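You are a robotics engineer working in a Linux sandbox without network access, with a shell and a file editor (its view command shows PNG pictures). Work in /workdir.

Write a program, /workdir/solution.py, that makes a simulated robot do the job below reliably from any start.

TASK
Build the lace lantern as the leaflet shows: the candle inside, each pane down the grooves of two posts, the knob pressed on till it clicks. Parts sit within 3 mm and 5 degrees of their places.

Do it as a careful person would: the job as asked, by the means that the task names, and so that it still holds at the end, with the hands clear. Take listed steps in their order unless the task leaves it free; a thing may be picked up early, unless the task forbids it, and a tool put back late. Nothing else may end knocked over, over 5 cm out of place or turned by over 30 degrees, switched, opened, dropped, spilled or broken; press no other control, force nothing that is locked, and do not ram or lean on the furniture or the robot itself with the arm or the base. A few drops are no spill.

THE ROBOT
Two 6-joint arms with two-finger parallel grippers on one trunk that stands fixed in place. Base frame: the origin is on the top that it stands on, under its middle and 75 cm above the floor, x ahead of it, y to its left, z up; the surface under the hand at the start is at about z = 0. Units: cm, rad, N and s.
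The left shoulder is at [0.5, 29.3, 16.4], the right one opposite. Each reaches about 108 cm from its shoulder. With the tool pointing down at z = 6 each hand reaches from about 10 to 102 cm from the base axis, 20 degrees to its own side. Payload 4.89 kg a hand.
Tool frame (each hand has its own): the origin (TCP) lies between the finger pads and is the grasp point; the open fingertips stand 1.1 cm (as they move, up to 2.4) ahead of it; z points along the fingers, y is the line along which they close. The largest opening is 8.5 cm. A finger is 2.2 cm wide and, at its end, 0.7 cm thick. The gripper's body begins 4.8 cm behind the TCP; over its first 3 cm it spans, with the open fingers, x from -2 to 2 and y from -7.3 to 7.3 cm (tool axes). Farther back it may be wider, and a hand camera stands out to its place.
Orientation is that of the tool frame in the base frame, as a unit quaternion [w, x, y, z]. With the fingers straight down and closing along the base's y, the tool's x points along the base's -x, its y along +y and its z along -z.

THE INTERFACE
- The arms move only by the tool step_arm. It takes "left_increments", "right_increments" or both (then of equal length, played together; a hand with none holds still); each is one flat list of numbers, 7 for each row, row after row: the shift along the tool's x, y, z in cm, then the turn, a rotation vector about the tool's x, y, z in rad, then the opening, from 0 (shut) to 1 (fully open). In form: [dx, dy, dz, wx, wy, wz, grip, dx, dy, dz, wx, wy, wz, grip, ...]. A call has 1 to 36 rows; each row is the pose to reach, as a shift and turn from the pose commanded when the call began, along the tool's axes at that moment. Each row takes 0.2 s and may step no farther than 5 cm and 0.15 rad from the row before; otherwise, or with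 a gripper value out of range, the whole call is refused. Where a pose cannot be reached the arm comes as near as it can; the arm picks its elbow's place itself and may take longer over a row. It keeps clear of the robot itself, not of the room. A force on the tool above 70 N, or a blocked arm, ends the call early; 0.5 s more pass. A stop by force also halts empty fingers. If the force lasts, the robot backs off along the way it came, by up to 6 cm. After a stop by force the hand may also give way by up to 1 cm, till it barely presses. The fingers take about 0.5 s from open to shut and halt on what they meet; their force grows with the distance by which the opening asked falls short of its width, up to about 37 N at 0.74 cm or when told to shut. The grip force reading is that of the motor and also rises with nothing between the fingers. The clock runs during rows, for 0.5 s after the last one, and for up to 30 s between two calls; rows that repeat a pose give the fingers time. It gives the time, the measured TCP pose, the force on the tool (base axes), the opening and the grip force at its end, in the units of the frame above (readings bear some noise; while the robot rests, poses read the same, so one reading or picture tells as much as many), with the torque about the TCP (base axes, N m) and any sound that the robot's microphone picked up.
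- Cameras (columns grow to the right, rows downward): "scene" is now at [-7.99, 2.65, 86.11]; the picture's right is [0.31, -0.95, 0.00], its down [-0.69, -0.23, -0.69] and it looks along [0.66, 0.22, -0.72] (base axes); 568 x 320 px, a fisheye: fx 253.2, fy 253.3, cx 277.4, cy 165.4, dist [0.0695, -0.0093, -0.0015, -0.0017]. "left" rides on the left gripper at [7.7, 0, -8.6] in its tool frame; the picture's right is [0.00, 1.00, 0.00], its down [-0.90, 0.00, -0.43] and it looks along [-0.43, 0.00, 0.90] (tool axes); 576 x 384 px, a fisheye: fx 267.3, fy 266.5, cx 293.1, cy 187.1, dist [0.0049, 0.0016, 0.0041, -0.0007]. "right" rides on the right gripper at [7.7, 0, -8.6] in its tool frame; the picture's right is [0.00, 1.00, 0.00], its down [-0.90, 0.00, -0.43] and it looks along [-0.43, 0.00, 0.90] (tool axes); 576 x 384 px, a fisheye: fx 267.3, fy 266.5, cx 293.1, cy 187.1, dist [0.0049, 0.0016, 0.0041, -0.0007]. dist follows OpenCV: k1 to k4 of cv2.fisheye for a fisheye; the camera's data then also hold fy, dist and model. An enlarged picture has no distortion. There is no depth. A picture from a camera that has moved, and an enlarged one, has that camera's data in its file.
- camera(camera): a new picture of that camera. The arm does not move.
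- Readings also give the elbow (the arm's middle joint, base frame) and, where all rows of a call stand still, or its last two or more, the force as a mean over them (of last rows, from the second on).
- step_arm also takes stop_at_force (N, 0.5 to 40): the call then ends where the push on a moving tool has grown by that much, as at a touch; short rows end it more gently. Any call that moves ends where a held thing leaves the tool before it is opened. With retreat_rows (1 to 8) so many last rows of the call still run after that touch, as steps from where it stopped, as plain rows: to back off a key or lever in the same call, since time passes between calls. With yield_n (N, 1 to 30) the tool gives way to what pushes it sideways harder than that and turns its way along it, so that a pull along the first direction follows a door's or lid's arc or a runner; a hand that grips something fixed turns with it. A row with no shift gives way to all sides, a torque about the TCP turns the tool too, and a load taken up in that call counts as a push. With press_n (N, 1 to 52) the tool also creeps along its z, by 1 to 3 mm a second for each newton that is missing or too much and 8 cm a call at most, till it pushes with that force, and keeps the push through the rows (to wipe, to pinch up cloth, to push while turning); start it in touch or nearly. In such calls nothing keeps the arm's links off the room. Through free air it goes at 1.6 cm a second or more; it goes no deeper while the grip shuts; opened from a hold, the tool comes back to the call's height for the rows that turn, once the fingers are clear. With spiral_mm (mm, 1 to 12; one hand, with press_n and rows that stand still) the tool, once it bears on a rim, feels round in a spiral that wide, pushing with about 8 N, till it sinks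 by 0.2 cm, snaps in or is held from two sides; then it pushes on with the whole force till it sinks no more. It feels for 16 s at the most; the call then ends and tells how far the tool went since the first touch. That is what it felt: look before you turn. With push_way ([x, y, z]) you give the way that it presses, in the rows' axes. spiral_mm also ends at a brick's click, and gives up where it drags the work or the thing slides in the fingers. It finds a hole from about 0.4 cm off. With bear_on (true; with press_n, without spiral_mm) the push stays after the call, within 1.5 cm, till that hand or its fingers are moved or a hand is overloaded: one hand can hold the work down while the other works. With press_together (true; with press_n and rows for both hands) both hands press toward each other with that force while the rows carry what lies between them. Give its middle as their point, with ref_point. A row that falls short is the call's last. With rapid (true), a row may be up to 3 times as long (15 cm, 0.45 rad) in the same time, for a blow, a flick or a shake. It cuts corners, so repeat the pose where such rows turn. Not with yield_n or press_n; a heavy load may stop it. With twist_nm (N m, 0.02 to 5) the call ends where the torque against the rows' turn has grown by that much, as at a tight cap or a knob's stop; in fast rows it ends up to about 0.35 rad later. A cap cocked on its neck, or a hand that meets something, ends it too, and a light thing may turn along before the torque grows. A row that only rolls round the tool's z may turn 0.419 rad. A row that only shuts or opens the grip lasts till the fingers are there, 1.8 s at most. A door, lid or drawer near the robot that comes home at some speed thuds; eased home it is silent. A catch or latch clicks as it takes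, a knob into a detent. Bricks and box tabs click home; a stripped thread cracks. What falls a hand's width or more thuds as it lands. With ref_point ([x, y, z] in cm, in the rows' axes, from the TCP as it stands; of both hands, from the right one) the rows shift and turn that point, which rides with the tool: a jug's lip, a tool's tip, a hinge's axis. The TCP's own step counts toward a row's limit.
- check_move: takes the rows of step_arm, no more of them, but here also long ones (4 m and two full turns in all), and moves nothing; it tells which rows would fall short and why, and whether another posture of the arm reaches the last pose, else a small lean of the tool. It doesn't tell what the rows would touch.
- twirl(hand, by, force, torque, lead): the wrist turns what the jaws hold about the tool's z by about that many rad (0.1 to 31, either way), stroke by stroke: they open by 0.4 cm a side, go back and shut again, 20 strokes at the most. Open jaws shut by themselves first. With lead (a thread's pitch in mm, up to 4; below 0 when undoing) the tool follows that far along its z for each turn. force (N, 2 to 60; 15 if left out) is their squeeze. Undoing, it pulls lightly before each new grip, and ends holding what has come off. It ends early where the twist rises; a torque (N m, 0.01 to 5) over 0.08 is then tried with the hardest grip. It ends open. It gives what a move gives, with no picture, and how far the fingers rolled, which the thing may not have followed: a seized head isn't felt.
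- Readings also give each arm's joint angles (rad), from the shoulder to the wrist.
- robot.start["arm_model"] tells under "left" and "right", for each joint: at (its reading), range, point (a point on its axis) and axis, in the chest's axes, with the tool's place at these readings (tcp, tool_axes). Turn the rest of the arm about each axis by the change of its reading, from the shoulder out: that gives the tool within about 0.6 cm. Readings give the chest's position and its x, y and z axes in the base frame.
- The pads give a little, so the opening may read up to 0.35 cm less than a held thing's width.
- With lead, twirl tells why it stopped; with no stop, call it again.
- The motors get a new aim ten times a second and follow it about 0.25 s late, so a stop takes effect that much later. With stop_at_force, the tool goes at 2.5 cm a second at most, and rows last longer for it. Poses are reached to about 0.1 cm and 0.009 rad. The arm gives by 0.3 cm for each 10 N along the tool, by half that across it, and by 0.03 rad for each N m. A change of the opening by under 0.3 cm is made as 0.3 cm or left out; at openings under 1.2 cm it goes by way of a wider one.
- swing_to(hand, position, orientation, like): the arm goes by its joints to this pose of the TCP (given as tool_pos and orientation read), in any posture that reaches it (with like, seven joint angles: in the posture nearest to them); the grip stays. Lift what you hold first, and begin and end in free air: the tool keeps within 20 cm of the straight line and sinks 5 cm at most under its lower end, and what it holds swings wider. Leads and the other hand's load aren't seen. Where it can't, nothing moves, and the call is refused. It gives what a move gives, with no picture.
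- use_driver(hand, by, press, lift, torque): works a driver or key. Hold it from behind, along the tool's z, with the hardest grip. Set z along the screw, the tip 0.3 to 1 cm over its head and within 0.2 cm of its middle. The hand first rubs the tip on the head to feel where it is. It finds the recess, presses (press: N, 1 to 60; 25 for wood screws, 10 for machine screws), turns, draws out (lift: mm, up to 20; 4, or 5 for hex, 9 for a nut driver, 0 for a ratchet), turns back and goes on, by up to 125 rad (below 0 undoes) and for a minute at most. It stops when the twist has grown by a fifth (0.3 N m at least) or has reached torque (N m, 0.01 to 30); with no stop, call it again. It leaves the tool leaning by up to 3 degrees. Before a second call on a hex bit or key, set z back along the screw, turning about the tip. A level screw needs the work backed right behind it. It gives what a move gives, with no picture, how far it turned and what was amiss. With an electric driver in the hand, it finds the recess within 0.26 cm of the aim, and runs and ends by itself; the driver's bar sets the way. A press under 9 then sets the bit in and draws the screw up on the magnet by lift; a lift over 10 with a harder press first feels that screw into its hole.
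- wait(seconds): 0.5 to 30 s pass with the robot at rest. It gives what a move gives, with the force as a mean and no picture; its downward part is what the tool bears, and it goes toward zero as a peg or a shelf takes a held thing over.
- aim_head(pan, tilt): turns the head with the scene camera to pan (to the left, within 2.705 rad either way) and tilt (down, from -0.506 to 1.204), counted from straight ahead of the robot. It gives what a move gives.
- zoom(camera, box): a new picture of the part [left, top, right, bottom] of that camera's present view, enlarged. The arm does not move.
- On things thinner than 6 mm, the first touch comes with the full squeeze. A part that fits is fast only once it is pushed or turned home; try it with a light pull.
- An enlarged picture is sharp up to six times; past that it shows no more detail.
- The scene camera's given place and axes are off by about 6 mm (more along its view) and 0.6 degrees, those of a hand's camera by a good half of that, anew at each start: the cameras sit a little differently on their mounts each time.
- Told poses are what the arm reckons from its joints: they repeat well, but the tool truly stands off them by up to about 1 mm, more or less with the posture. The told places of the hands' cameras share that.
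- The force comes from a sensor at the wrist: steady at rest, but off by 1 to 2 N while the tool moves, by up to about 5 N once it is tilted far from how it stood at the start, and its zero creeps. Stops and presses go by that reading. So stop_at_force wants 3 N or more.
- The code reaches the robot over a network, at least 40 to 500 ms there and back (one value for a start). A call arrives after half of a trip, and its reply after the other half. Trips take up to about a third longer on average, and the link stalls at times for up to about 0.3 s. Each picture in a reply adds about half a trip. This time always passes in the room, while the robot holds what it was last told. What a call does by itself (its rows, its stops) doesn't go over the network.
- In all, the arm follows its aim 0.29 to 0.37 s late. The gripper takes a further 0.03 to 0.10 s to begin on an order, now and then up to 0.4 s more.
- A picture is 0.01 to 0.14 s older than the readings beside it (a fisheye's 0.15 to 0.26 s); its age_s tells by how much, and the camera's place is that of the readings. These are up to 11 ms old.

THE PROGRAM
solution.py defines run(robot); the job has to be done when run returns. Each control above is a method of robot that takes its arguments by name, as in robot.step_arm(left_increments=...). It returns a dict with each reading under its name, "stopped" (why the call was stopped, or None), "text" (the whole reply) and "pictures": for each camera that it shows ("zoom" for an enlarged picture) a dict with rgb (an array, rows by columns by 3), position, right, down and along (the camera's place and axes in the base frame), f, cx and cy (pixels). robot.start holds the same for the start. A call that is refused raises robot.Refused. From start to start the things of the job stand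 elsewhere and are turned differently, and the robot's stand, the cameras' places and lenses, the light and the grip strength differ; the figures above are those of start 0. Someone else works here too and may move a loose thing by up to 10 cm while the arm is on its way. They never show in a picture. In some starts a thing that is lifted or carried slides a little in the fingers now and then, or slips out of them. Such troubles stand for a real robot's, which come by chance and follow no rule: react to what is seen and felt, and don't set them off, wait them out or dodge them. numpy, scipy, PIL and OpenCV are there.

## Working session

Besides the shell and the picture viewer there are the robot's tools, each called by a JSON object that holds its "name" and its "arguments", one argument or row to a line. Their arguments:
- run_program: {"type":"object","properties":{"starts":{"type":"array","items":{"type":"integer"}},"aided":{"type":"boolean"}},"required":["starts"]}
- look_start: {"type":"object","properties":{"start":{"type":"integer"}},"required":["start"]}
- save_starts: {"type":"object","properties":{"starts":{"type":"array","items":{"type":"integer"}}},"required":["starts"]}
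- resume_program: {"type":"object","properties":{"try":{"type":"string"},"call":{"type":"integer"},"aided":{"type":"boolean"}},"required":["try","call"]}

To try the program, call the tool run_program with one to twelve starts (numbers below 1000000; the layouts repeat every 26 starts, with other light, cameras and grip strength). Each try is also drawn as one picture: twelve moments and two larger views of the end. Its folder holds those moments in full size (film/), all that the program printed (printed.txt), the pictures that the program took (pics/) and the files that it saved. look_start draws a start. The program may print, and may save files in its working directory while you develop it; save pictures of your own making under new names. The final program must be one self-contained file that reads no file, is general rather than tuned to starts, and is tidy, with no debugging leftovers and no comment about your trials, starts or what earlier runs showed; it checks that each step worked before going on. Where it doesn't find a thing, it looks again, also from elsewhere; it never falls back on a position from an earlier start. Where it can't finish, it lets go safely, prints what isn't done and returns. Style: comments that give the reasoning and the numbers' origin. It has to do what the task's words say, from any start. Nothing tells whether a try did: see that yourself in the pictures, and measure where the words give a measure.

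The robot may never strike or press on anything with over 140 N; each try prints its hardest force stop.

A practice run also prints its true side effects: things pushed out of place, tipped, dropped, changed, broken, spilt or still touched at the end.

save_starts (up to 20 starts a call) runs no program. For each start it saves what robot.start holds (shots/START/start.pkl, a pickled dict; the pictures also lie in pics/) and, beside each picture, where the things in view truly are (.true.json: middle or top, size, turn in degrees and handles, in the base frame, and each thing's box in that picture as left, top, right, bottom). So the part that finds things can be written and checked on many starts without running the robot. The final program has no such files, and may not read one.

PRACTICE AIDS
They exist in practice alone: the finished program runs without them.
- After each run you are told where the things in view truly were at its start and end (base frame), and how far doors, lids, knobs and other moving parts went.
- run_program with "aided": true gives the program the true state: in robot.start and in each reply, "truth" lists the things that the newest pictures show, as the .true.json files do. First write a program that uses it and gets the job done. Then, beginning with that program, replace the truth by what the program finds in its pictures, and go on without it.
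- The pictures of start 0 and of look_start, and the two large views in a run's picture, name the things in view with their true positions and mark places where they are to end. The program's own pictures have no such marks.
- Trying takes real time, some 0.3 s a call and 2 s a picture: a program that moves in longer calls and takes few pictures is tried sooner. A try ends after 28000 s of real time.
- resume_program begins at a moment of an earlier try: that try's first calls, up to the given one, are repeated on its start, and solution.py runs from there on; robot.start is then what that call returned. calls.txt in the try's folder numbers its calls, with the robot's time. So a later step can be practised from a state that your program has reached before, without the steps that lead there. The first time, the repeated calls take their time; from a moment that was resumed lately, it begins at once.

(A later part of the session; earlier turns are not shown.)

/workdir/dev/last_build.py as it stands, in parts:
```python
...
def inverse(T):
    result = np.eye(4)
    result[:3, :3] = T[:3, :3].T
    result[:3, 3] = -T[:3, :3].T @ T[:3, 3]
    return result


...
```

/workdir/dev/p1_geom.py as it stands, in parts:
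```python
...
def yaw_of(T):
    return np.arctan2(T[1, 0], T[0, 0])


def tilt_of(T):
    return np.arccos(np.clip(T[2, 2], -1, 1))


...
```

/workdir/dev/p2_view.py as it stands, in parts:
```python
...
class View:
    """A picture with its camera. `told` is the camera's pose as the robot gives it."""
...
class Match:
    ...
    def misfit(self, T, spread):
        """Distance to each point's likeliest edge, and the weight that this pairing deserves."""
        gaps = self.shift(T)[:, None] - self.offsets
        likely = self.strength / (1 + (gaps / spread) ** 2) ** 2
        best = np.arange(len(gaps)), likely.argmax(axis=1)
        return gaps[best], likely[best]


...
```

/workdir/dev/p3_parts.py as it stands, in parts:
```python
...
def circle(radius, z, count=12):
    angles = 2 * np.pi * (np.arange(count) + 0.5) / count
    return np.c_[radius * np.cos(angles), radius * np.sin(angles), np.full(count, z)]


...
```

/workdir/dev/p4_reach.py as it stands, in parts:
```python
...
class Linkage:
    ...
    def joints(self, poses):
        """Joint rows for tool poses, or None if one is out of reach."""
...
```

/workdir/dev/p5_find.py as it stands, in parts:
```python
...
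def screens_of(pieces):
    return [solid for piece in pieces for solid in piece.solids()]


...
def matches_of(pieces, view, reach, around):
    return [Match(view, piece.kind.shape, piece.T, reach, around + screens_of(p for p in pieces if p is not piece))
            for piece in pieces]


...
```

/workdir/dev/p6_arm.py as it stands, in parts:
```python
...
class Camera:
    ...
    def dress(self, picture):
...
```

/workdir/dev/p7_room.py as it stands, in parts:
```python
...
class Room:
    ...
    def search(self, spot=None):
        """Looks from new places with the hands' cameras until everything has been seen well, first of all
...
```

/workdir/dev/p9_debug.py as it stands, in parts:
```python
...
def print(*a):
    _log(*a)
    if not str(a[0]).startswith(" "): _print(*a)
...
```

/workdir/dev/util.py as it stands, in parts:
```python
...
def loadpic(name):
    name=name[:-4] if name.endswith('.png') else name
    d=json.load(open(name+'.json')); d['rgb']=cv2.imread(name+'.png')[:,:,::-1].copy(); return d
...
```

```bash
cd /workdir/dev; cat p9_debug.py st.py lib.py ed.py t_plan.py L.sh
```

```text
# ---- DEBUG
import time as _time, traceback as _tb, pickle as _pk
np.set_printoptions(precision=2, suppress=True, linewidth=170)
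_S = {"n": 0, "clock": 0, "t0": _time.time(), "calls": 0, "pics": 0}
def _fmt(T): return f"[{T[0,3]:.2f} {T[1,3]:.2f} {T[2,3]:.2f} yaw {np.degrees(yaw_of(T)):.1f} tilt {np.degrees(min(tilt_of(T),np.pi-tilt_of(T))):.1f}]"
_print = print
def _log(*a):
    with open("log.txt", "a") as f: _print(f"{_S['clock']:6.1f} c{_S['calls']}", *a, file=f)
def print(*a):
    _log(*a)
    if not str(a[0]).startswith(" "): _print(*a)
_S["depth"] = 0
def _spy_fit(name):
    inner = globals()[name]
    def outer(pieces, view, *a, **k):
        group = pieces if isinstance(pieces, list) else [pieces]
        before, mid = group[0].T, group[0].middle(); _S["depth"] += 1
        try: fit = inner(pieces, view, *a, **k)
        finally: _S["depth"] -= 1
        if _S["depth"]: return fit
        if name == "locate" and a[1][0] == 0.1: _S.setdefault("faces", []).append(round(float(fit), 2))
        if name == "locate" and a[1][0] == 0.1:
            if len(_S["faces"]) == 4: _log("  faces", _S.pop("faces"))
            return fit
        others = a[{"locate": 2, "follow_up": 2, "locate_standing": 1, "locate_stored": 0, "locate_held": 1}[name]]
        _S["n"] += 1; frame = a[0] if name in ("locate", "follow_up", "locate_held") else before
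        d = (group[0].middle() - mid) @ frame[:3, :3]; t = turn_of(group[0].T @ inverse(before)) @ frame[:3, :3]
        col = coloured(group, view, [p for p in others if p not in group]) if group[0].kind.colour and view.table is not None else 0
        _log(f"  {name[-6:]}#{_S['n']} p{_S['pics']} {group[0].kind.name}x{len(group)} fit {fit:.2f} col {col:.2f} d {d} {(1000*t).round()} -> {_fmt(group[0].T)}")
        im = view.rgb[:, :, ::-1].copy()
        for m, p in zip(matches_of(group, view, 3, screens_of(others)), group):
            for u, w in zip(m.pixels, m.misfit(p.T, 1.5)[1]):
                cv2.circle(im, (int(u[0] * 8), int(u[1] * 8)), 10, (0, 255, 0) if w > 0.3 else (0, 0, 255), -1, cv2.LINE_AA, 3)
        cv2.imwrite(f"L{_S['n']:03d}.jpg", im)
        return fit
    globals()[name] = outer
for _n in ("locate", "follow_up", "locate_standing", "locate_stored", "locate_held"): _spy_fit(_n)
def _wrap(cls, name, show):
    inner = getattr(cls, name)
    def outer(self, *a, **k):
        _log(name, show(self, *a, **k))
        return inner(self, *a, **k)
    setattr(cls, name, outer)
_wrap(Job, "fetch", lambda s, p, r: f"{p.step.kind.name} {p.arm.name} {_fmt(p.piece.T @ p.grasp.T)}")
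_wrap(Job, "deliver", lambda s, p: f"{p.step.kind.name} {p.arm.name} to {p.seat.holder and p.seat.holder.kind.name} width {p.arm.width} {_fmt(p.seat.pose() @ p.grasp.T)}")
_wrap(Room, "scan", lambda s, c: f"{c.name} missing {[g[0].kind.name for g in s.missing]}")
_cal = Camera.calibrate
def _c(self):
    _cal(self); _log("mount", self.name, self.mount[:3, 3], 1000 * turn_of(self.mount), f"trust {self.trust:.2f}")
Camera.calibrate = _c
class _Spy:
    def __init__(self, robot): self._r = robot; self.start = robot.start; self.Refused = robot.Refused
    def __getattr__(self, name):
        f = getattr(self._r, name)
        def g(**k):
            r = f(**k); _S["calls"] += 1; _S["clock"] = r.get("clock", _S["clock"]); _S["pics"] += len(r.get("pictures") or {})
            if r.get("stopped") and "as much as was asked" not in r["stopped"]: _log("  STOP", r["stopped"])
            if name == "check_move" and "fall short" in r["text"]: _log("  CHECK", r["text"][:300])
            extra = {a: b for a, b in r.items() if a == "heard" or "out of reach" in a}
            if extra: _log("  EXTRA", extra)
            return r
        return g
class _P(_pk.Pickler):
    def persistent_id(self, o):
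        if isinstance(o, _Spy): return ("robot",)
        if isinstance(o, Kind): return ("kind", o.name)
        if isinstance(o, Step): return ("step", o.kind.name)
        if isinstance(o, type) and globals().get(o.__name__) is o and o.__module__ == Job.__module__: return ("cls", o.__name__)
        if isinstance(o, np.ndarray) and o.ndim == 3 and o.shape[2] == 3 and o.size > 1e5: return ("img",)
class _U(_pk.Unpickler):
    def persistent_load(self, p):
        if p[0] == "kind": return next(k for k in globals().values() if isinstance(k, Kind) and k.name == p[1])
        if p[0] == "step": return next(k for k in STEPS if k.kind.name == p[1])
        return self.robot if p[0] == "robot" else None if p[0] == "img" else globals()[p[1]]
_build_on = Job.build_on
def _pl(self):
    with open(f"state_{_S['calls']}.pkl", "wb") as f: _P(f).dump(self)
    _log(f"STATE {self.next_step() and self.next_step().kind.name}")
    return _build_on(self)
Job.build_on = _pl
_run = run
def run(robot):
    try:
        if robot.start["clock"] > 0:
            name, call = open("/workdir/dev/resume.txt").read().split()
            u = _U(open(f"/workdir/runs/{name}/state_{call}.pkl", "rb")); u.robot = _Spy(robot); _S["calls"] = int(call)
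            job = u.load()
            Room.survey = Job.prepare = lambda self: None
            Job.__init__ = lambda self, robot: self.__dict__.update(job.__dict__)
        _run(_Spy(robot))
    except Exception: print(_tb.format_exc())
    print("END real", round(_time.time() - _S["t0"]), "cpu", round(_time.process_time()), "pics", _S["pics"])
# ---- forced drops (practice only)
import os as _os
if _os.path.exists("/workdir/dev/drop.txt"):
    _kinds = open("/workdir/dev/drop.txt").read().split()
    _deliver = Job.deliver; _done = set()
    def _dropping(self, plan):
        name, arm, room = plan.piece.kind.name, plan.arm, self.room
        if name in _kinds and name not in _done and plan.seat.holder:
            _done.add(name); rng = np.random.default_rng(int(abs(arm.T[0, 3] * 1000))); u = rng.random()
            room.make_way(arm.partner, plan.path)
            if u < 0.5:
                legs = room.route(arm, arm.linkage.joints(self.outlook(plan))[0], True)
                rows = np.vstack(legs); k = int(len(rows) * rng.uniform(0.1, 0.9)) + 1; arm.follow([rows[:k + 1]]); T = arm.linkage.chain(rows[min(k + 2, len(rows) - 1)])[0][0]
            else:
                room.travel(arm, self.outlook(plan)); T = self.over(plan, plan.seat.hover + rng.uniform(0, 2), rng.normal(0, 0.5, 2)); arm.go(T)
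            _log(f"DROP {name} u {u:.2f} at {_fmt(plan.piece.T)}")
            arm.load = None; arm.opening = plan.step.opening; arm.play(arm.line(T, 2) + [T] * 3); arm.grip(0.0); plan.piece.astray = True
            raise Trouble(f"the {name} was dropped")
        return _deliver(self, plan)
    Job.deliver = _dropping
_seek = Room.seek
class _PV(_P):
    def persistent_id(self, o):
        if isinstance(o, np.ndarray) and o.dtype == np.uint8: return None
        return _P.persistent_id(self, o)
def _sk(self, piece, camera):
    global locate_tumbled, unexplained
    inner, last, un, every, lost = locate_tumbled, [], unexplained, [], piece.T
    def spy(p, views, *a): last[:] = views; return inner(p, views, *a)
    def spy2(view, *a): every.append(copy.copy(view)); return un(view, *a)
    locate_tumbled, unexplained = spy, spy2
    try: _seek(self, piece, camera); _log(f"SOUGHT {piece.kind.name} {_fmt(piece.T)} true tilt {np.degrees(tilt_of(piece.T)):.0f} middle {piece.middle()} looks {len(every)}")
    finally:
        locate_tumbled, unexplained = inner, un
        with open(f"seek_{_S['calls']}.pkl", "wb") as f: _PV(f).dump((self, piece, lost, every))
        for view in last:
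            _S["n"] += 1; im = view.rgb[:, :, ::-1].copy(); (m,) = matches_of([piece], view, 3, screens_of(self.others([piece])))
            for u, w in zip(m.pixels, m.misfit(piece.T, 1.5)[1]): cv2.circle(im, (int(u[0] * 8), int(u[1] * 8)), 10, (0, 255, 0) if w > 0.3 else (0, 0, 255), -1, cv2.LINE_AA, 3)
            cv2.imwrite(f"L{_S['n']:03d}.jpg", im); _log(f"  sought#{_S['n']}")
Room.seek = _sk
from lib import *
import pickle
class U(pickle.Unpickler):
    def persistent_load(self,p):
        if p[0]=='kind': return next(k for k in globals().values() if isinstance(k,Kind) and k.name==p[1])
        if p[0]=='step': return next(k for k in STEPS if k.kind.name==p[1])
        return None if p[0] in('robot','img') else globals()[p[1]]
def state(run,call): return U(open(f'/workdir/runs/{run}/state_{call}.pkl','rb')).load()
import os
for _p in ('p1_geom','p2_view','p3_parts','p4_reach','p5_find','p6_arm','p7_room','p8_plan','p8_job'):
    if os.path.exists(f'/workdir/dev/{_p}.py'): exec(compile(open(f'/workdir/dev/{_p}.py').read(),_p,'exec'))
from truth import things,start
from util import *
import time
np.set_printoptions(precision=3,suppress=True,linewidth=170)
NAMES={'lantern base':BASE,'candle cup':CUP,'flameless candle':CANDLE,'corner post':POST,'lace pane':PANE,'top frame':FRAME,'lantern roof':ROOF,'roof knob':KNOB,'leaflet':LEAFLET,'pane rack':RACK,'post board':BOARD}
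def true_pieces(T):
    P=[Piece(NAMES[t['name']],level(*t['centre'][:2],t['foot_top_z'][0],np.radians(t['yaw']))) for t in T if t['name'] in NAMES]
    for h,k in ((RACK,PANE),(BOARD,POST)):
        parts=[p for p in P if p.kind is k]
        if not any(p.kind is h for p in P): P.append(Piece(h,level(*np.mean([p.T[:2,3] for p in parts],0),0,yaw_of(parts[0].T))))
        H=[q for q in P if q.kind is h][0]
        for p in parts: p.holder=H; p.place=inverse(H.T)@p.T
    return P
def sub(f, a, b):
    f='/workdir/dev/'+f; s=open(f).read(); assert s.count(a)==1, (f,a,s.count(a)); open(f,'w').write(s.replace(a,b))
def cut(f, a, b, new):
    """replace from marker a up to (not including) marker b"""
    f='/workdir/dev/'+f; s=open(f).read(); assert s.count(a)==1,(f,a,s.count(a)); i=s.index(a); j=s.index(b,i+1) if b else len(s); open(f,'w').write(s[:i]+new+s[j:])
exec(open('/workdir/dev/lib.py').read())
import sys
class Fake:
    def __init__(s,n): s.start=start(n)
def setup(s):
    J=Job(Fake(s)); R=J.room; R.pieces=true_pieces(things(s)); R.missing=[]
    if not R.all(CANDLE): R.pieces.append(Piece(CANDLE,level(12,28,0)))
    v=R.head.wide; free=uncovered(v,R.pieces)
    R.wood+=sample((2*v.colour('wood')-1).astype(np.float32)*free,v.project(TABLE))*(TABLE[...,0]>0); R.corner=table_corner(R.wood)
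    return J,R
if __name__=='__main__':
  for s in (list(map(int,sys.argv[1:])) or range(26)):
    t=time.time(); J,R=setup(s); b=R.all(BASE)[0]
    P=J.planner
    P.builders=[a for a in R.arms if np.linalg.norm((b.T[:3,3]-a.linkage.root)[:2])>32.3]
    plans,awk=P.rehearse()
    out=f'{s} '+''.join(a.name[0] for a in P.builders)+' '+' '.join(p.step.kind.name[:2]+p.arm.name[0].upper()+(f'{np.pi-tilt_of(p.grasp.T):.2f}' if tilt_of(p.grasp.T)<3.1 else '') for p in plans)
    for pc in awk:
        p=P.relay(pc,R.arms)
        out+=f' | {pc.kind.name} {pc.T[:2,3]} -> '+(f'{p.arm.name} {p.seat.place[:2,3]} lean {np.pi-tilt_of(p.grasp.T):.2f}' if p else 'NONE')
        if p: p.piece.T=p.seat.pose()
    print(out,f'{time.time()-t:.0f}s',flush=True)
#!/bin/bash
# L.sh run cols size n n n
d=$(ls -d /workdir/runs/$1*); c=$2; s=$3; shift 3
python3 /workdir/dev/mont.py m1 $c $s 0 $(for n in "$@"; do printf "$d/L%03d.jpg " $n; done)
```

```bash
cd /workdir; rm -f dev/drop.txt; ls runs | tail -40 | tr '\n' ' '; echo; grep -n -i "pane\|rack\|Trying" runs/026_start25/log.txt | cut -c1-190 | head -60
```

```text
022_start21 022_start22 022_start23 022_start24 022_start6 023_start13 023_start15 023_start18 023_start20 023_start21 023_start25 023_start26 023_start27 023_start28 023_start29 023_start30 023_start6 024_start18 025_start15 025_start25 025_start29 025_start31 025_start33 025_start34 025_start35 025_start36 025_start37 025_start38 025_start40 025_start6 026_start25 026_start38 026_start40 026_start41 026_start42 026_start43 026_start45 026_start46 026_start48 026_start49 
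5:   2.9 c7 scan scene missing ['leaflet', 'base', 'frame', 'pane rack', 'post board', 'roof', 'candle', 'cup', 'knob']
12:   2.9 c12   anding#6 p11 pane rackx5 fit 0.53 col 0.82 d [ 0.08  1.07 -0.1 ] [  0.   0. -57.] -> [10.99 -15.66 -0.10 yaw 72.4 tilt 0.0]
13:   2.9 c12    try pane rack scene fit 0.53 plain False at [ 10.99 -15.66]
44:  23.2 c36   anding#22 p29 pane rackx5 fit 0.56 col 0.77 d [ 2.82  2.93 -0.07] [0. 0. 5.] -> [9.05 -12.09 -0.07 yaw 72.7 tilt 0.0]
45:  23.2 c37   anding#23 p30 pane rackx5 fit 0.58 col 0.50 d [-3.28 -0.38 -0.06] [  0.   0. -10.] -> [8.43 -15.33 -0.06 yaw 72.1 tilt 0.0]
46:  23.2 c37    try pane rack left fit 0.58 plain True at [  8.43 -15.33]
73: 102.0 c89 Trying again: the right arm stopped short (None).
146: 254.2 c190 STATE pane
147: 254.2 c190 fetch pane right [14.26 -17.79 11.11 yaw -107.9 tilt 2.2]
148: 257.8 c193   anding#73 p68 pane rackx5 fit 0.65 col 0.94 d [-0.11 -4.72 -0.09] [ 0.  0. -1.] -> [12.89 -16.88 -0.09 yaw 72.0 tilt 0.0]
149: 260.9 c196   stored#74 p69 panex1 fit 0.51 col 0.78 d [ 0.42  0.07 -0.08] [12. -0.  0.] -> [13.90 -17.22 0.53 yaw 72.0 tilt 3.3]
150: 268.8 c200 deliver pane right to base width 0.28 [18.33 -5.24 12.68 yaw -79.0 tilt 0.0]
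151: 272.1 c203   e_held#75 p70 panex1 fit 0.43 col 0.78 d [0.65 0.03 0.16] [ -5. 129.  -1.] -> [18.55 -6.66 18.72 yaw 101.2 tilt 7.3]
153: 276.4 c206   e_held#77 p71 panex1 fit 0.43 col 0.78 d [-0.   -0.   -0.03] [ 1. -1. -1.] -> [18.37 -5.18 15.90 yaw 101.3 tilt 0.1]
155: 289.7 c210    touched pane proud 0.38 aside (0, 0) force [-0.5  0.6  1.2]
157: 297.9 c213   e_held#79 p72 panex1 fit 0.46 col 0.78 d [ 0.08 -0.03 -0.04] [ 1. 10. -2.] -> [18.38 -5.40 15.94 yaw 101.1 tilt 0.7]
159: 311.7 c217    touched pane proud 0.34 aside (0, 0) force [0.3 1.4 0.6]
162: 316.9 c221   locate#82 p73 panex1 fit 0.70 col 0.83 d [0.01 0.   0.04] [-1.  4. -4.] -> [18.35 -5.21 2.24 yaw 100.8 tilt 0.2]
163: 316.9 c221    confirm pane fit 0.70 True
164: 316.9 c221 STATE pane
165: 316.9 c221 fetch pane right [11.54 -13.64 11.08 yaw -107.9 tilt 2.1]
166: 319.8 c224   anding#83 p74 pane rackx4 fit 0.42 col 0.68 d [-0.06  0.92  0.01] [  0.   0. -84.] -> [12.00 -16.66 0.01 yaw 67.2 tilt 0.0]
167: 322.6 c227   stored#84 p75 panex1 fit 0.51 col 0.67 d [ 2.59  0.38 -0.  ] [40.  0.  4.] -> [6.20 -9.16 0.68 yaw 71.9 tilt 4.8]
168: 330.7 c231 deliver pane right to base width 0.28 [24.46 -9.31 12.68 yaw -169.0 tilt 0.0]
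169: 334.7 c234   e_held#85 p76 panex1 fit 0.46 col 0.89 d [1.45 0.01 0.59] [  4. 239.  -8.] -> [21.69 -9.94 18.52 yaw 11.4 tilt 13.6]
170: 334.7 c234 Trying again: the pane has turned in the fingers.
171: 334.7 c234 STATE pane
172: 334.7 c234 deliver pane right to base width 0.28 [22.68 0.90 13.47 yaw -169.4 tilt 13.7]
173: 337.9 c237   e_held#86 p77 panex1 fit 0.45 col 0.89 d [-0.02  0.    0.01] [-1. -0. -1.] -> [22.50 0.90 18.90 yaw 11.1 tilt 0.2]
175: 342.5 c240   e_held#88 p78 panex1 fit 0.44 col 0.89 d [-0.   -0.01 -0.  ] [1. 0. 1.] -> [22.51 0.89 15.97 yaw 11.1 tilt 0.1]
177: 356.1 c244    touched pane proud 0.47 aside (0, 0) force [4.8 0.8 0.7]
179: 364.3 c247   e_held#90 p79 panex1 fit 0.47 col 0.89 d [ 0.14 -0.02 -0.2 ] [ 1. 33. -5.] -> [21.95 0.76 16.05 yaw 11.0 tilt 1.9]
181: 377.7 c251    touched pane proud 0.55 aside (0, 0) force [4.9 0.4 0.2]
183: 386.0 c254   e_held#92 p80 panex1 fit 0.44 col 0.89 d [ 0.18  0.   -0.27] [-3. 25.  1.] -> [21.81 0.76 16.07 yaw 11.7 tilt 1.2]
185: 399.8 c258    touched pane proud 0.67 aside (0.13, 0.13) force [4.7 0.1 0.8]
187: 408.0 c261   e_held#94 p81 panex1 fit 0.46 col 0.89 d [ 0.13  0.   -0.14] [0. 9. 1.] -> [21.82 1.01 16.04 yaw 12.1 tilt 0.4]
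189: 421.6 c265    touched pane proud 0.62 aside (-0.13, -0.13) force [4.2 0.8 0.2]
191: 429.7 c268   e_held#96 p82 panex1 fit 0.49 col 0.89 d [ 0.06 -0.01 -0.22] [-1. 31. -2.] -> [21.49 0.81 16.11 yaw 12.7 tilt 1.7]
193: 443.2 c272    touched pane proud 0.77 aside (0.13, -0.13) force [2.8 1.1 1. ]
195: 451.4 c275   e_held#98 p83 panex1 fit 0.51 col 0.89 d [ 0.18  0.02 -0.14] [-1. -0.  2.] -> [21.84 0.75 16.02 yaw 12.5 tilt 0.1]
197: 464.6 c279    touched pane proud 0.71 aside (-0.13, 0.13) force [3.6 1.1 0.1]
199: 472.7 c282   e_held#100 p84 panex1 fit 0.50 col 0.89 d [ 0.1  -0.01 -0.13] [-1.  9.  2.] -> [21.56 1.02 16.00 yaw 12.8 tilt 0.5]
201: 486.5 c286    touched pane proud 0.59 aside (0.3, 0) force [ 0.7  0.8 -0.3]
203: 494.8 c289   e_held#102 p85 panex1 fit 0.53 col 0.89 d [ 0.2  -0.02 -0.23] [ 1. 16.  1.] -> [21.85 0.88 16.08 yaw 12.7 tilt 0.8]
205: 508.5 c293    touched pane proud 0.66 aside (-0.3, 0) force [2.7 0.3 0. ]
207: 516.6 c296   e_held#104 p86 panex1 fit 0.53 col 0.89 d [ 0.09  0.02 -0.07] [-1.  0.  0.] -> [21.55 0.81 15.93 yaw 12.6 tilt 0.2]
209: 522.5 c298    touched pane proud 11.62 aside (0, 0.3) force [-0.2  0.4  0.6]
210: 524.6 c300   e_held#106 p87 panex1 fit 0.51 col 0.89 d [-0.   -0.03 -0.  ] [2. 0. 0.] -> [21.84 1.18 15.89 yaw 12.6 tilt 0.1]
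212: 530.4 c302    touched pane proud 11.61 aside (0, -0.3) force [-0.4  0.3  1.2]
213: 532.4 c303 Trying again: the pane doesn't go home.
214: 532.4 c303 STATE pane
215: 532.4 c303 deliver pane right to base width 0.28 [28.41 -3.99 12.52 yaw 102.2 tilt 20.7]
216: 536.2 c306   e_held#108 p88 panex1 fit 0.49 col 0.89 d [-0.03  0.01  0.36] [  1. -40.  -4.] -> [28.26 -3.46 18.54 yaw -77.1 tilt 2.7]
218: 540.9 c309   e_held#110 p89 panex1 fit 0.48 col 0.78 d [-0.03  0.   -0.  ] [ 1. -6.  1.] -> [28.11 -2.99 15.88 yaw -77.2 tilt 0.4]
220: 554.4 c313    touched pane proud 0.52 aside (0, 0) force [ 0.4 -0.9  0.6]
222: 562.2 c316   e_held#112 p90 panex1 fit 0.47 col 0.89 d [ 0.01 -0.01 -0.02] [ 0.  1. -0.] -> [28.11 -2.87 15.89 yaw -77.6 tilt 0.1]
224: 575.8 c320    touched pane proud 0.54 aside (0, 0) force [ 0.5 -1.3  0.9]
226: 583.7 c323   e_held#114 p91 panex1 fit 0.47 col 0.89 d [ 0.03 -0.01 -0.02] [1. 2. 0.] -> [28.12 -2.88 15.88 yaw -77.1 tilt 0.2]
228: 597.3 c327    touched pane proud 0.52 aside (0.13, 0.13) force [-0.9 -0.8  1.4]
230: 605.2 c330   e_held#116 p92 panex1 fit 0.48 col 0.89 d [ 0.02 -0.02 -0.04] [ 1.  2. -0.] -> [28.27 -3.08 15.94 yaw -77.4 tilt 0.4]
```

```bash
cd /workdir/dev; ./L.sh 026_start25 3 520 73 74 75 83 84 85; cat mont.py truth.py util.py
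```

```text
import sys
from PIL import Image, ImageDraw
def mont(out,files,cols=3,size=576,rot=False):
    ims=[Image.open(f).convert('RGB') for f in files]
    h=max(int(im.size[1]*size/im.size[0]) for im in ims)
    M=Image.new('RGB',(size*cols,h*((len(files)+cols-1)//cols)))
    for i,(f,im) in enumerate(zip(files,ims)):
        if rot: im=im.rotate(180)
        im=im.resize((size,int(im.size[1]*size/im.size[0])),Image.LANCZOS)
        ImageDraw.Draw(im).text((4,4),'/'.join(f.split('/')[-2:]),fill=(255,255,0))
        M.paste(im,(size*(i%cols),h*(i//cols)))
    M.save(out)
if __name__=='__main__':
    a=sys.argv[1:]
    mont('/workdir/pics/'+a[0]+'.png',a[4:],int(a[1]),int(a[2]),int(a[3]))
import json,glob,pickle,numpy as np
def things(s):
    out=[]
    for f in sorted(glob.glob(f'/workdir/shots/{s}/pics/*.true.json')):
        for t in json.load(open(f))['things']:
            if not any(t['name']==o['name'] and np.allclose(t['centre'],o['centre'],atol=.3) for o in out): out.append(t)
    return out
def start(s): return pickle.load(open(f'/workdir/shots/{s}/start.pkl','rb'))
if __name__=='__main__':
    import collections
    names=collections.Counter()
    for s in range(26):
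        T=things(s); c=collections.Counter(t['name'] for t in T); names.update(c)
        miss=[n for n,k in (('lantern base',1),('candle cup',1),('flameless candle',1),('corner post',4),('lace pane',4),('top frame',1),('lantern roof',1),('roof knob',1),('leaflet',1),('pane rack',1)) if c[n]!=k]
        r=[t for t in T if t['name']=='pane rack']; off=[]
        if r:
            a=np.radians(r[0]['yaw']); R=np.array([[np.cos(a),np.sin(a)],[-np.sin(a),np.cos(a)]])
            off=sorted([tuple(np.round(R@(np.array(t['centre'][:2])-r[0]['centre'][:2]),1)[::-1].tolist()) for t in T if t['name']=='lace pane'])
        S=start(s)
        print(s,miss,off,S['left_joint angles'][0],S['right_joint angles'][0],S['left_joint angles'][4:6],S['right_joint angles'][4:6],S['arm_model']['left']['point'][0],S['chest position'])
    print(names)
import json,cv2,numpy as np,glob,os,pickle
def loadpic(name):
    name=name[:-4] if name.endswith('.png') else name
    d=json.load(open(name+'.json')); d['rgb']=cv2.imread(name+'.png')[:,:,::-1].copy(); return d
def overlay(view,items,name=None,up=1):
    im=cv2.resize(view.rgb[:,:,::-1],None,fx=up,fy=up,interpolation=cv2.INTER_CUBIC).copy()
    for pts,col in items:
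        for u in pts:
            if abs(u).max()<3000: cv2.circle(im,(int(round(((u[0]+.5)*up-.5)*8)),int(round(((u[1]+.5)*up-.5)*8))),9,col,-1,cv2.LINE_AA,3)
    if name: cv2.imwrite(name,im)
    return im
def grid(ims,name,cols=3,size=576):
    ims=[cv2.resize(i,(size,int(i.shape[0]*size/i.shape[1])),interpolation=cv2.INTER_AREA) for i in ims]
    h=max(i.shape[0] for i in ims); M=np.zeros((h*((len(ims)+cols-1)//cols),size*cols,3),np.uint8)
    for k,i in enumerate(ims): M[h*(k//cols):h*(k//cols)+i.shape[0],size*(k%cols):size*(k%cols+1)]=i
    cv2.imwrite('/workdir/pics/'+name+'.png',M)
```

View /workdir/pics/m1.png

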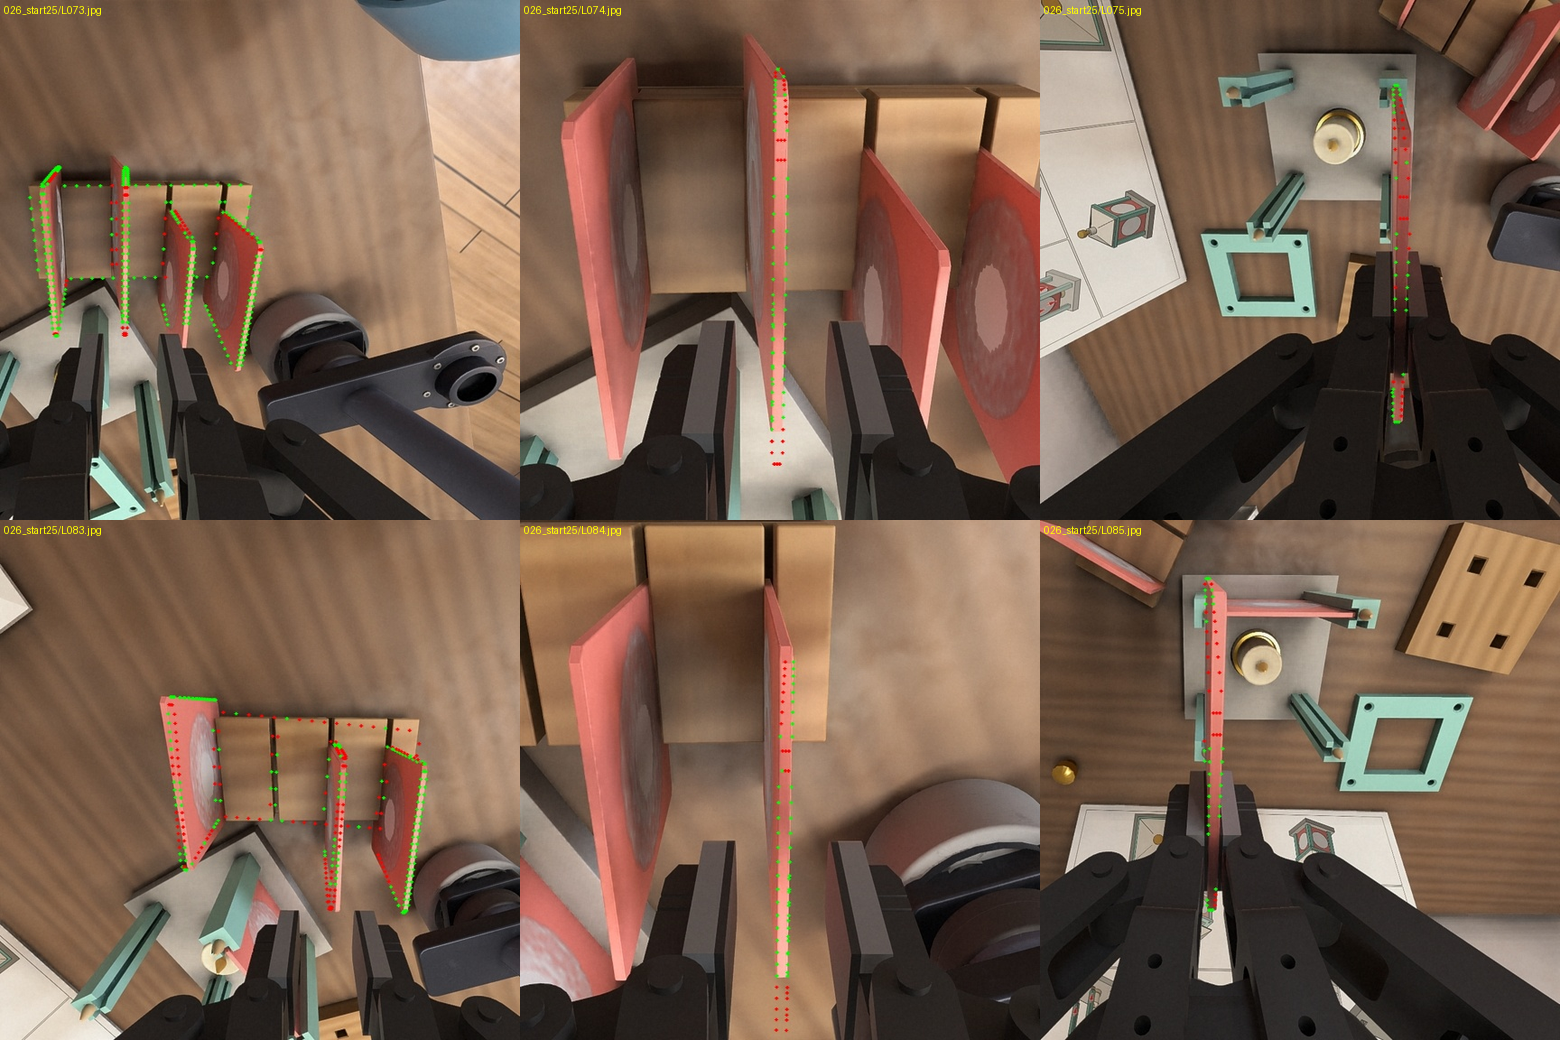

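```bash
cd /workdir/runs/026_start25; ls | grep -v "^L\|state" ; ls pics | sed -n '130,145p' | tr '\n' ' '; sed -n '192,198p' calls.txt | cut -c1-260; cat pics/$(ls pics | grep json | sed -n 70p); df -h /workdir | tail -1; du -sh /workdir/runs
```

```text
calls.txt
film
film.png
log.txt
pics
printed.txt
seek_432.pkl
seek_478.pkl
solution.py
195_zoom.png 198_zoom.json 198_zoom.png 201_zoom.json 201_zoom.png 211_zoom.json 211_zoom.png 215_zoom.json 215_zoom.png 220_zoom.json 220_zoom.png 223_zoom.json 223_zoom.png 227_zoom.json 227_zoom.png 234_zoom.json 192 257.8 s step_arm
193 258.0 s zoom
194 259.3 s check_move
195 260.9 s step_arm
196 261.1 s zoom
197 262.5 s step_arm
198 265.1 s step_arm
{"position": [21.94, -9.75, 28.96], "right": [-0.1799, 0.9837, 0.0015], "down": [0.885, 0.1612, 0.4367], "along": [0.4293, 0.08, -0.8996], "f": 388.4, "cx": 68.6, "cy": 473.9, "age_s": 0.225}/dev/vda        252G  6.1G   76G   8% /
4.6G	/workdir/runs
```

```bash
cd /workdir/dev; cat > rp.py <<'E'
exec(open('/workdir/dev/st.py').read())
import glob,re
def pics(run): return sorted(glob.glob(f'/workdir/runs/{run}/pics/*.png'),key=lambda f:int(f.split('/')[-1].split('_')[0]))[3:]
def replay(J,run,p,name,width=None):
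    arm=[a for a in J.room.arms if a.name==name][0]; pic=loadpic(pics(run)[p-1])
    arm.T=View(pic).told@inverse(arm.camera.in_tool); q=arm.linkage.joints(arm.T)
    if q is not None: arm.q=q[0]
    if width: arm.width=width
    return arm,arm.camera.dress(pic)
def draw(view,group,others):
    im=view.rgb[:,:,::-1].copy()
    for m,p in zip(matches_of(group,view,3,screens_of(others)),group):
        for u,w in zip(m.pixels,m.misfit(p.T,1.5)[1]): cv2.circle(im,(int(u[0]*8),int(u[1]*8)),10,(0,255,0) if w>0.3 else (255,0,0),-1,cv2.LINE_AA,3)
    return im
def fmt(T): return f"[{T[0,3]:.2f} {T[1,3]:.2f} {T[2,3]:.2f} yaw {np.degrees(yaw_of(T)):.1f} tilt {np.degrees(tilt_of(T)):.1f}]"
def pane_looks(run):
    """(state call, arm, picture of the rack look, picture of the close look)"""
    out=[];st=None
    for l in open(f'/workdir/runs/{run}/log.txt'):
        m=re.search(r' c(\d+) STATE',l)
        if m: st=int(m[1]); first=None
        m=re.search(r'fetch pane (\w+)',l)
        if m: name=m[1]
        m=re.search(r'anding#\d+ p(\d+) pane rack',l)
        if m and st: first=int(m[1])
        m=re.search(r'stored#\d+ p(\d+) panex1 fit ([\d.]+).*-> \[(\S+) (\S+)',l)
        if m and st and first: out.append((st,name,first,int(m[1]),float(m[2]),np.array([float(m[3]),float(m[4])])))
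    return out
E
python3 - <<'E'
exec(open('/workdir/dev/rp.py').read())
run='026_start25'
print(len(pics(run)), pics(run)[67], pics(run)[68]); print(pane_looks(run))
E
sed -n '185,200p' /workdir/runs/026_start25/calls.txt | tr '\n' ';'
```

```text
123 /workdir/runs/026_start25/pics/223_zoom.png /workdir/runs/026_start25/pics/227_zoom.png
[(190, 'right', 68, 69, 0.51, array([ 13.9 , -17.22])), (221, 'right', 74, 75, 0.51, array([ 6.2 , -9.16])), (359, 'right', 97, 98, 0.48, array([  9.15, -11.88])), (383, 'right', 102, 103, 0.61, array([ 16.68, -18.6 ]))]
185 245.6 s zoom;186 247.2 s step_arm;187 250.6 s step_arm;188 251.8 s step_arm;189 254.2 s step_arm;190 254.4 s zoom;191 255.0 s check_move;192 257.8 s step_arm;193 258.0 s zoom;194 259.3 s check_move;195 260.9 s step_arm;196 261.1 s zoom;197 262.5 s step_arm;198 265.1 s step_arm;199 266.4 s step_arm;200 268.8 s step_arm;
```

```bash
cd /workdir/runs/026_start25; grep "zoom\|camera" calls.txt | awk '{printf $1" "}' | cut -c1-420; echo; ls pics | grep png | sort -n | awk -F_ '{printf $1" "}' | cut -c1-420; echo; grep -c "zoom\|camera" calls.txt
```

```text
1 2 3 4 5 6 8 9 10 11 12 13 14 15 16 17 18 19 22 23 24 25 26 27 28 29 30 35 36 37 38 41 44 45 48 51 52 55 58 67 70 75 82 85 92 95 100 105 108 115 118 123 126 129 136 139 144 149 152 159 162 167 170 173 182 185 190 193 196 203 206 213 221 224 227 234 237 240 247 254 261 268 275 282 289 296 300 306 309 316 323 330 337 344 351 359 362 365 372 375 383 386 389 396 399 406 409 412 425 426 431 432 437 440 447 450 455 458 46

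000 000 000 001 002 003 004 005 006 008 009 010 011 012 013 014 015 016 017 018 019 023 024 025 026 027 029 030 031 032 038 039 040 041 044 048 049 052 056 057 061 064 075 078 085 094 098 107 110 117 122 126 134 138 144 147 151 159 163 168 174 177 186 189 195 198 201 211 215 220 223 227 234 238 246 255 258 261 269 272 275 284 292 300 308 315 323 331 339 343 350 353 361 368 376 384 391 399 407 410 414 421 424 432 436 

123
```

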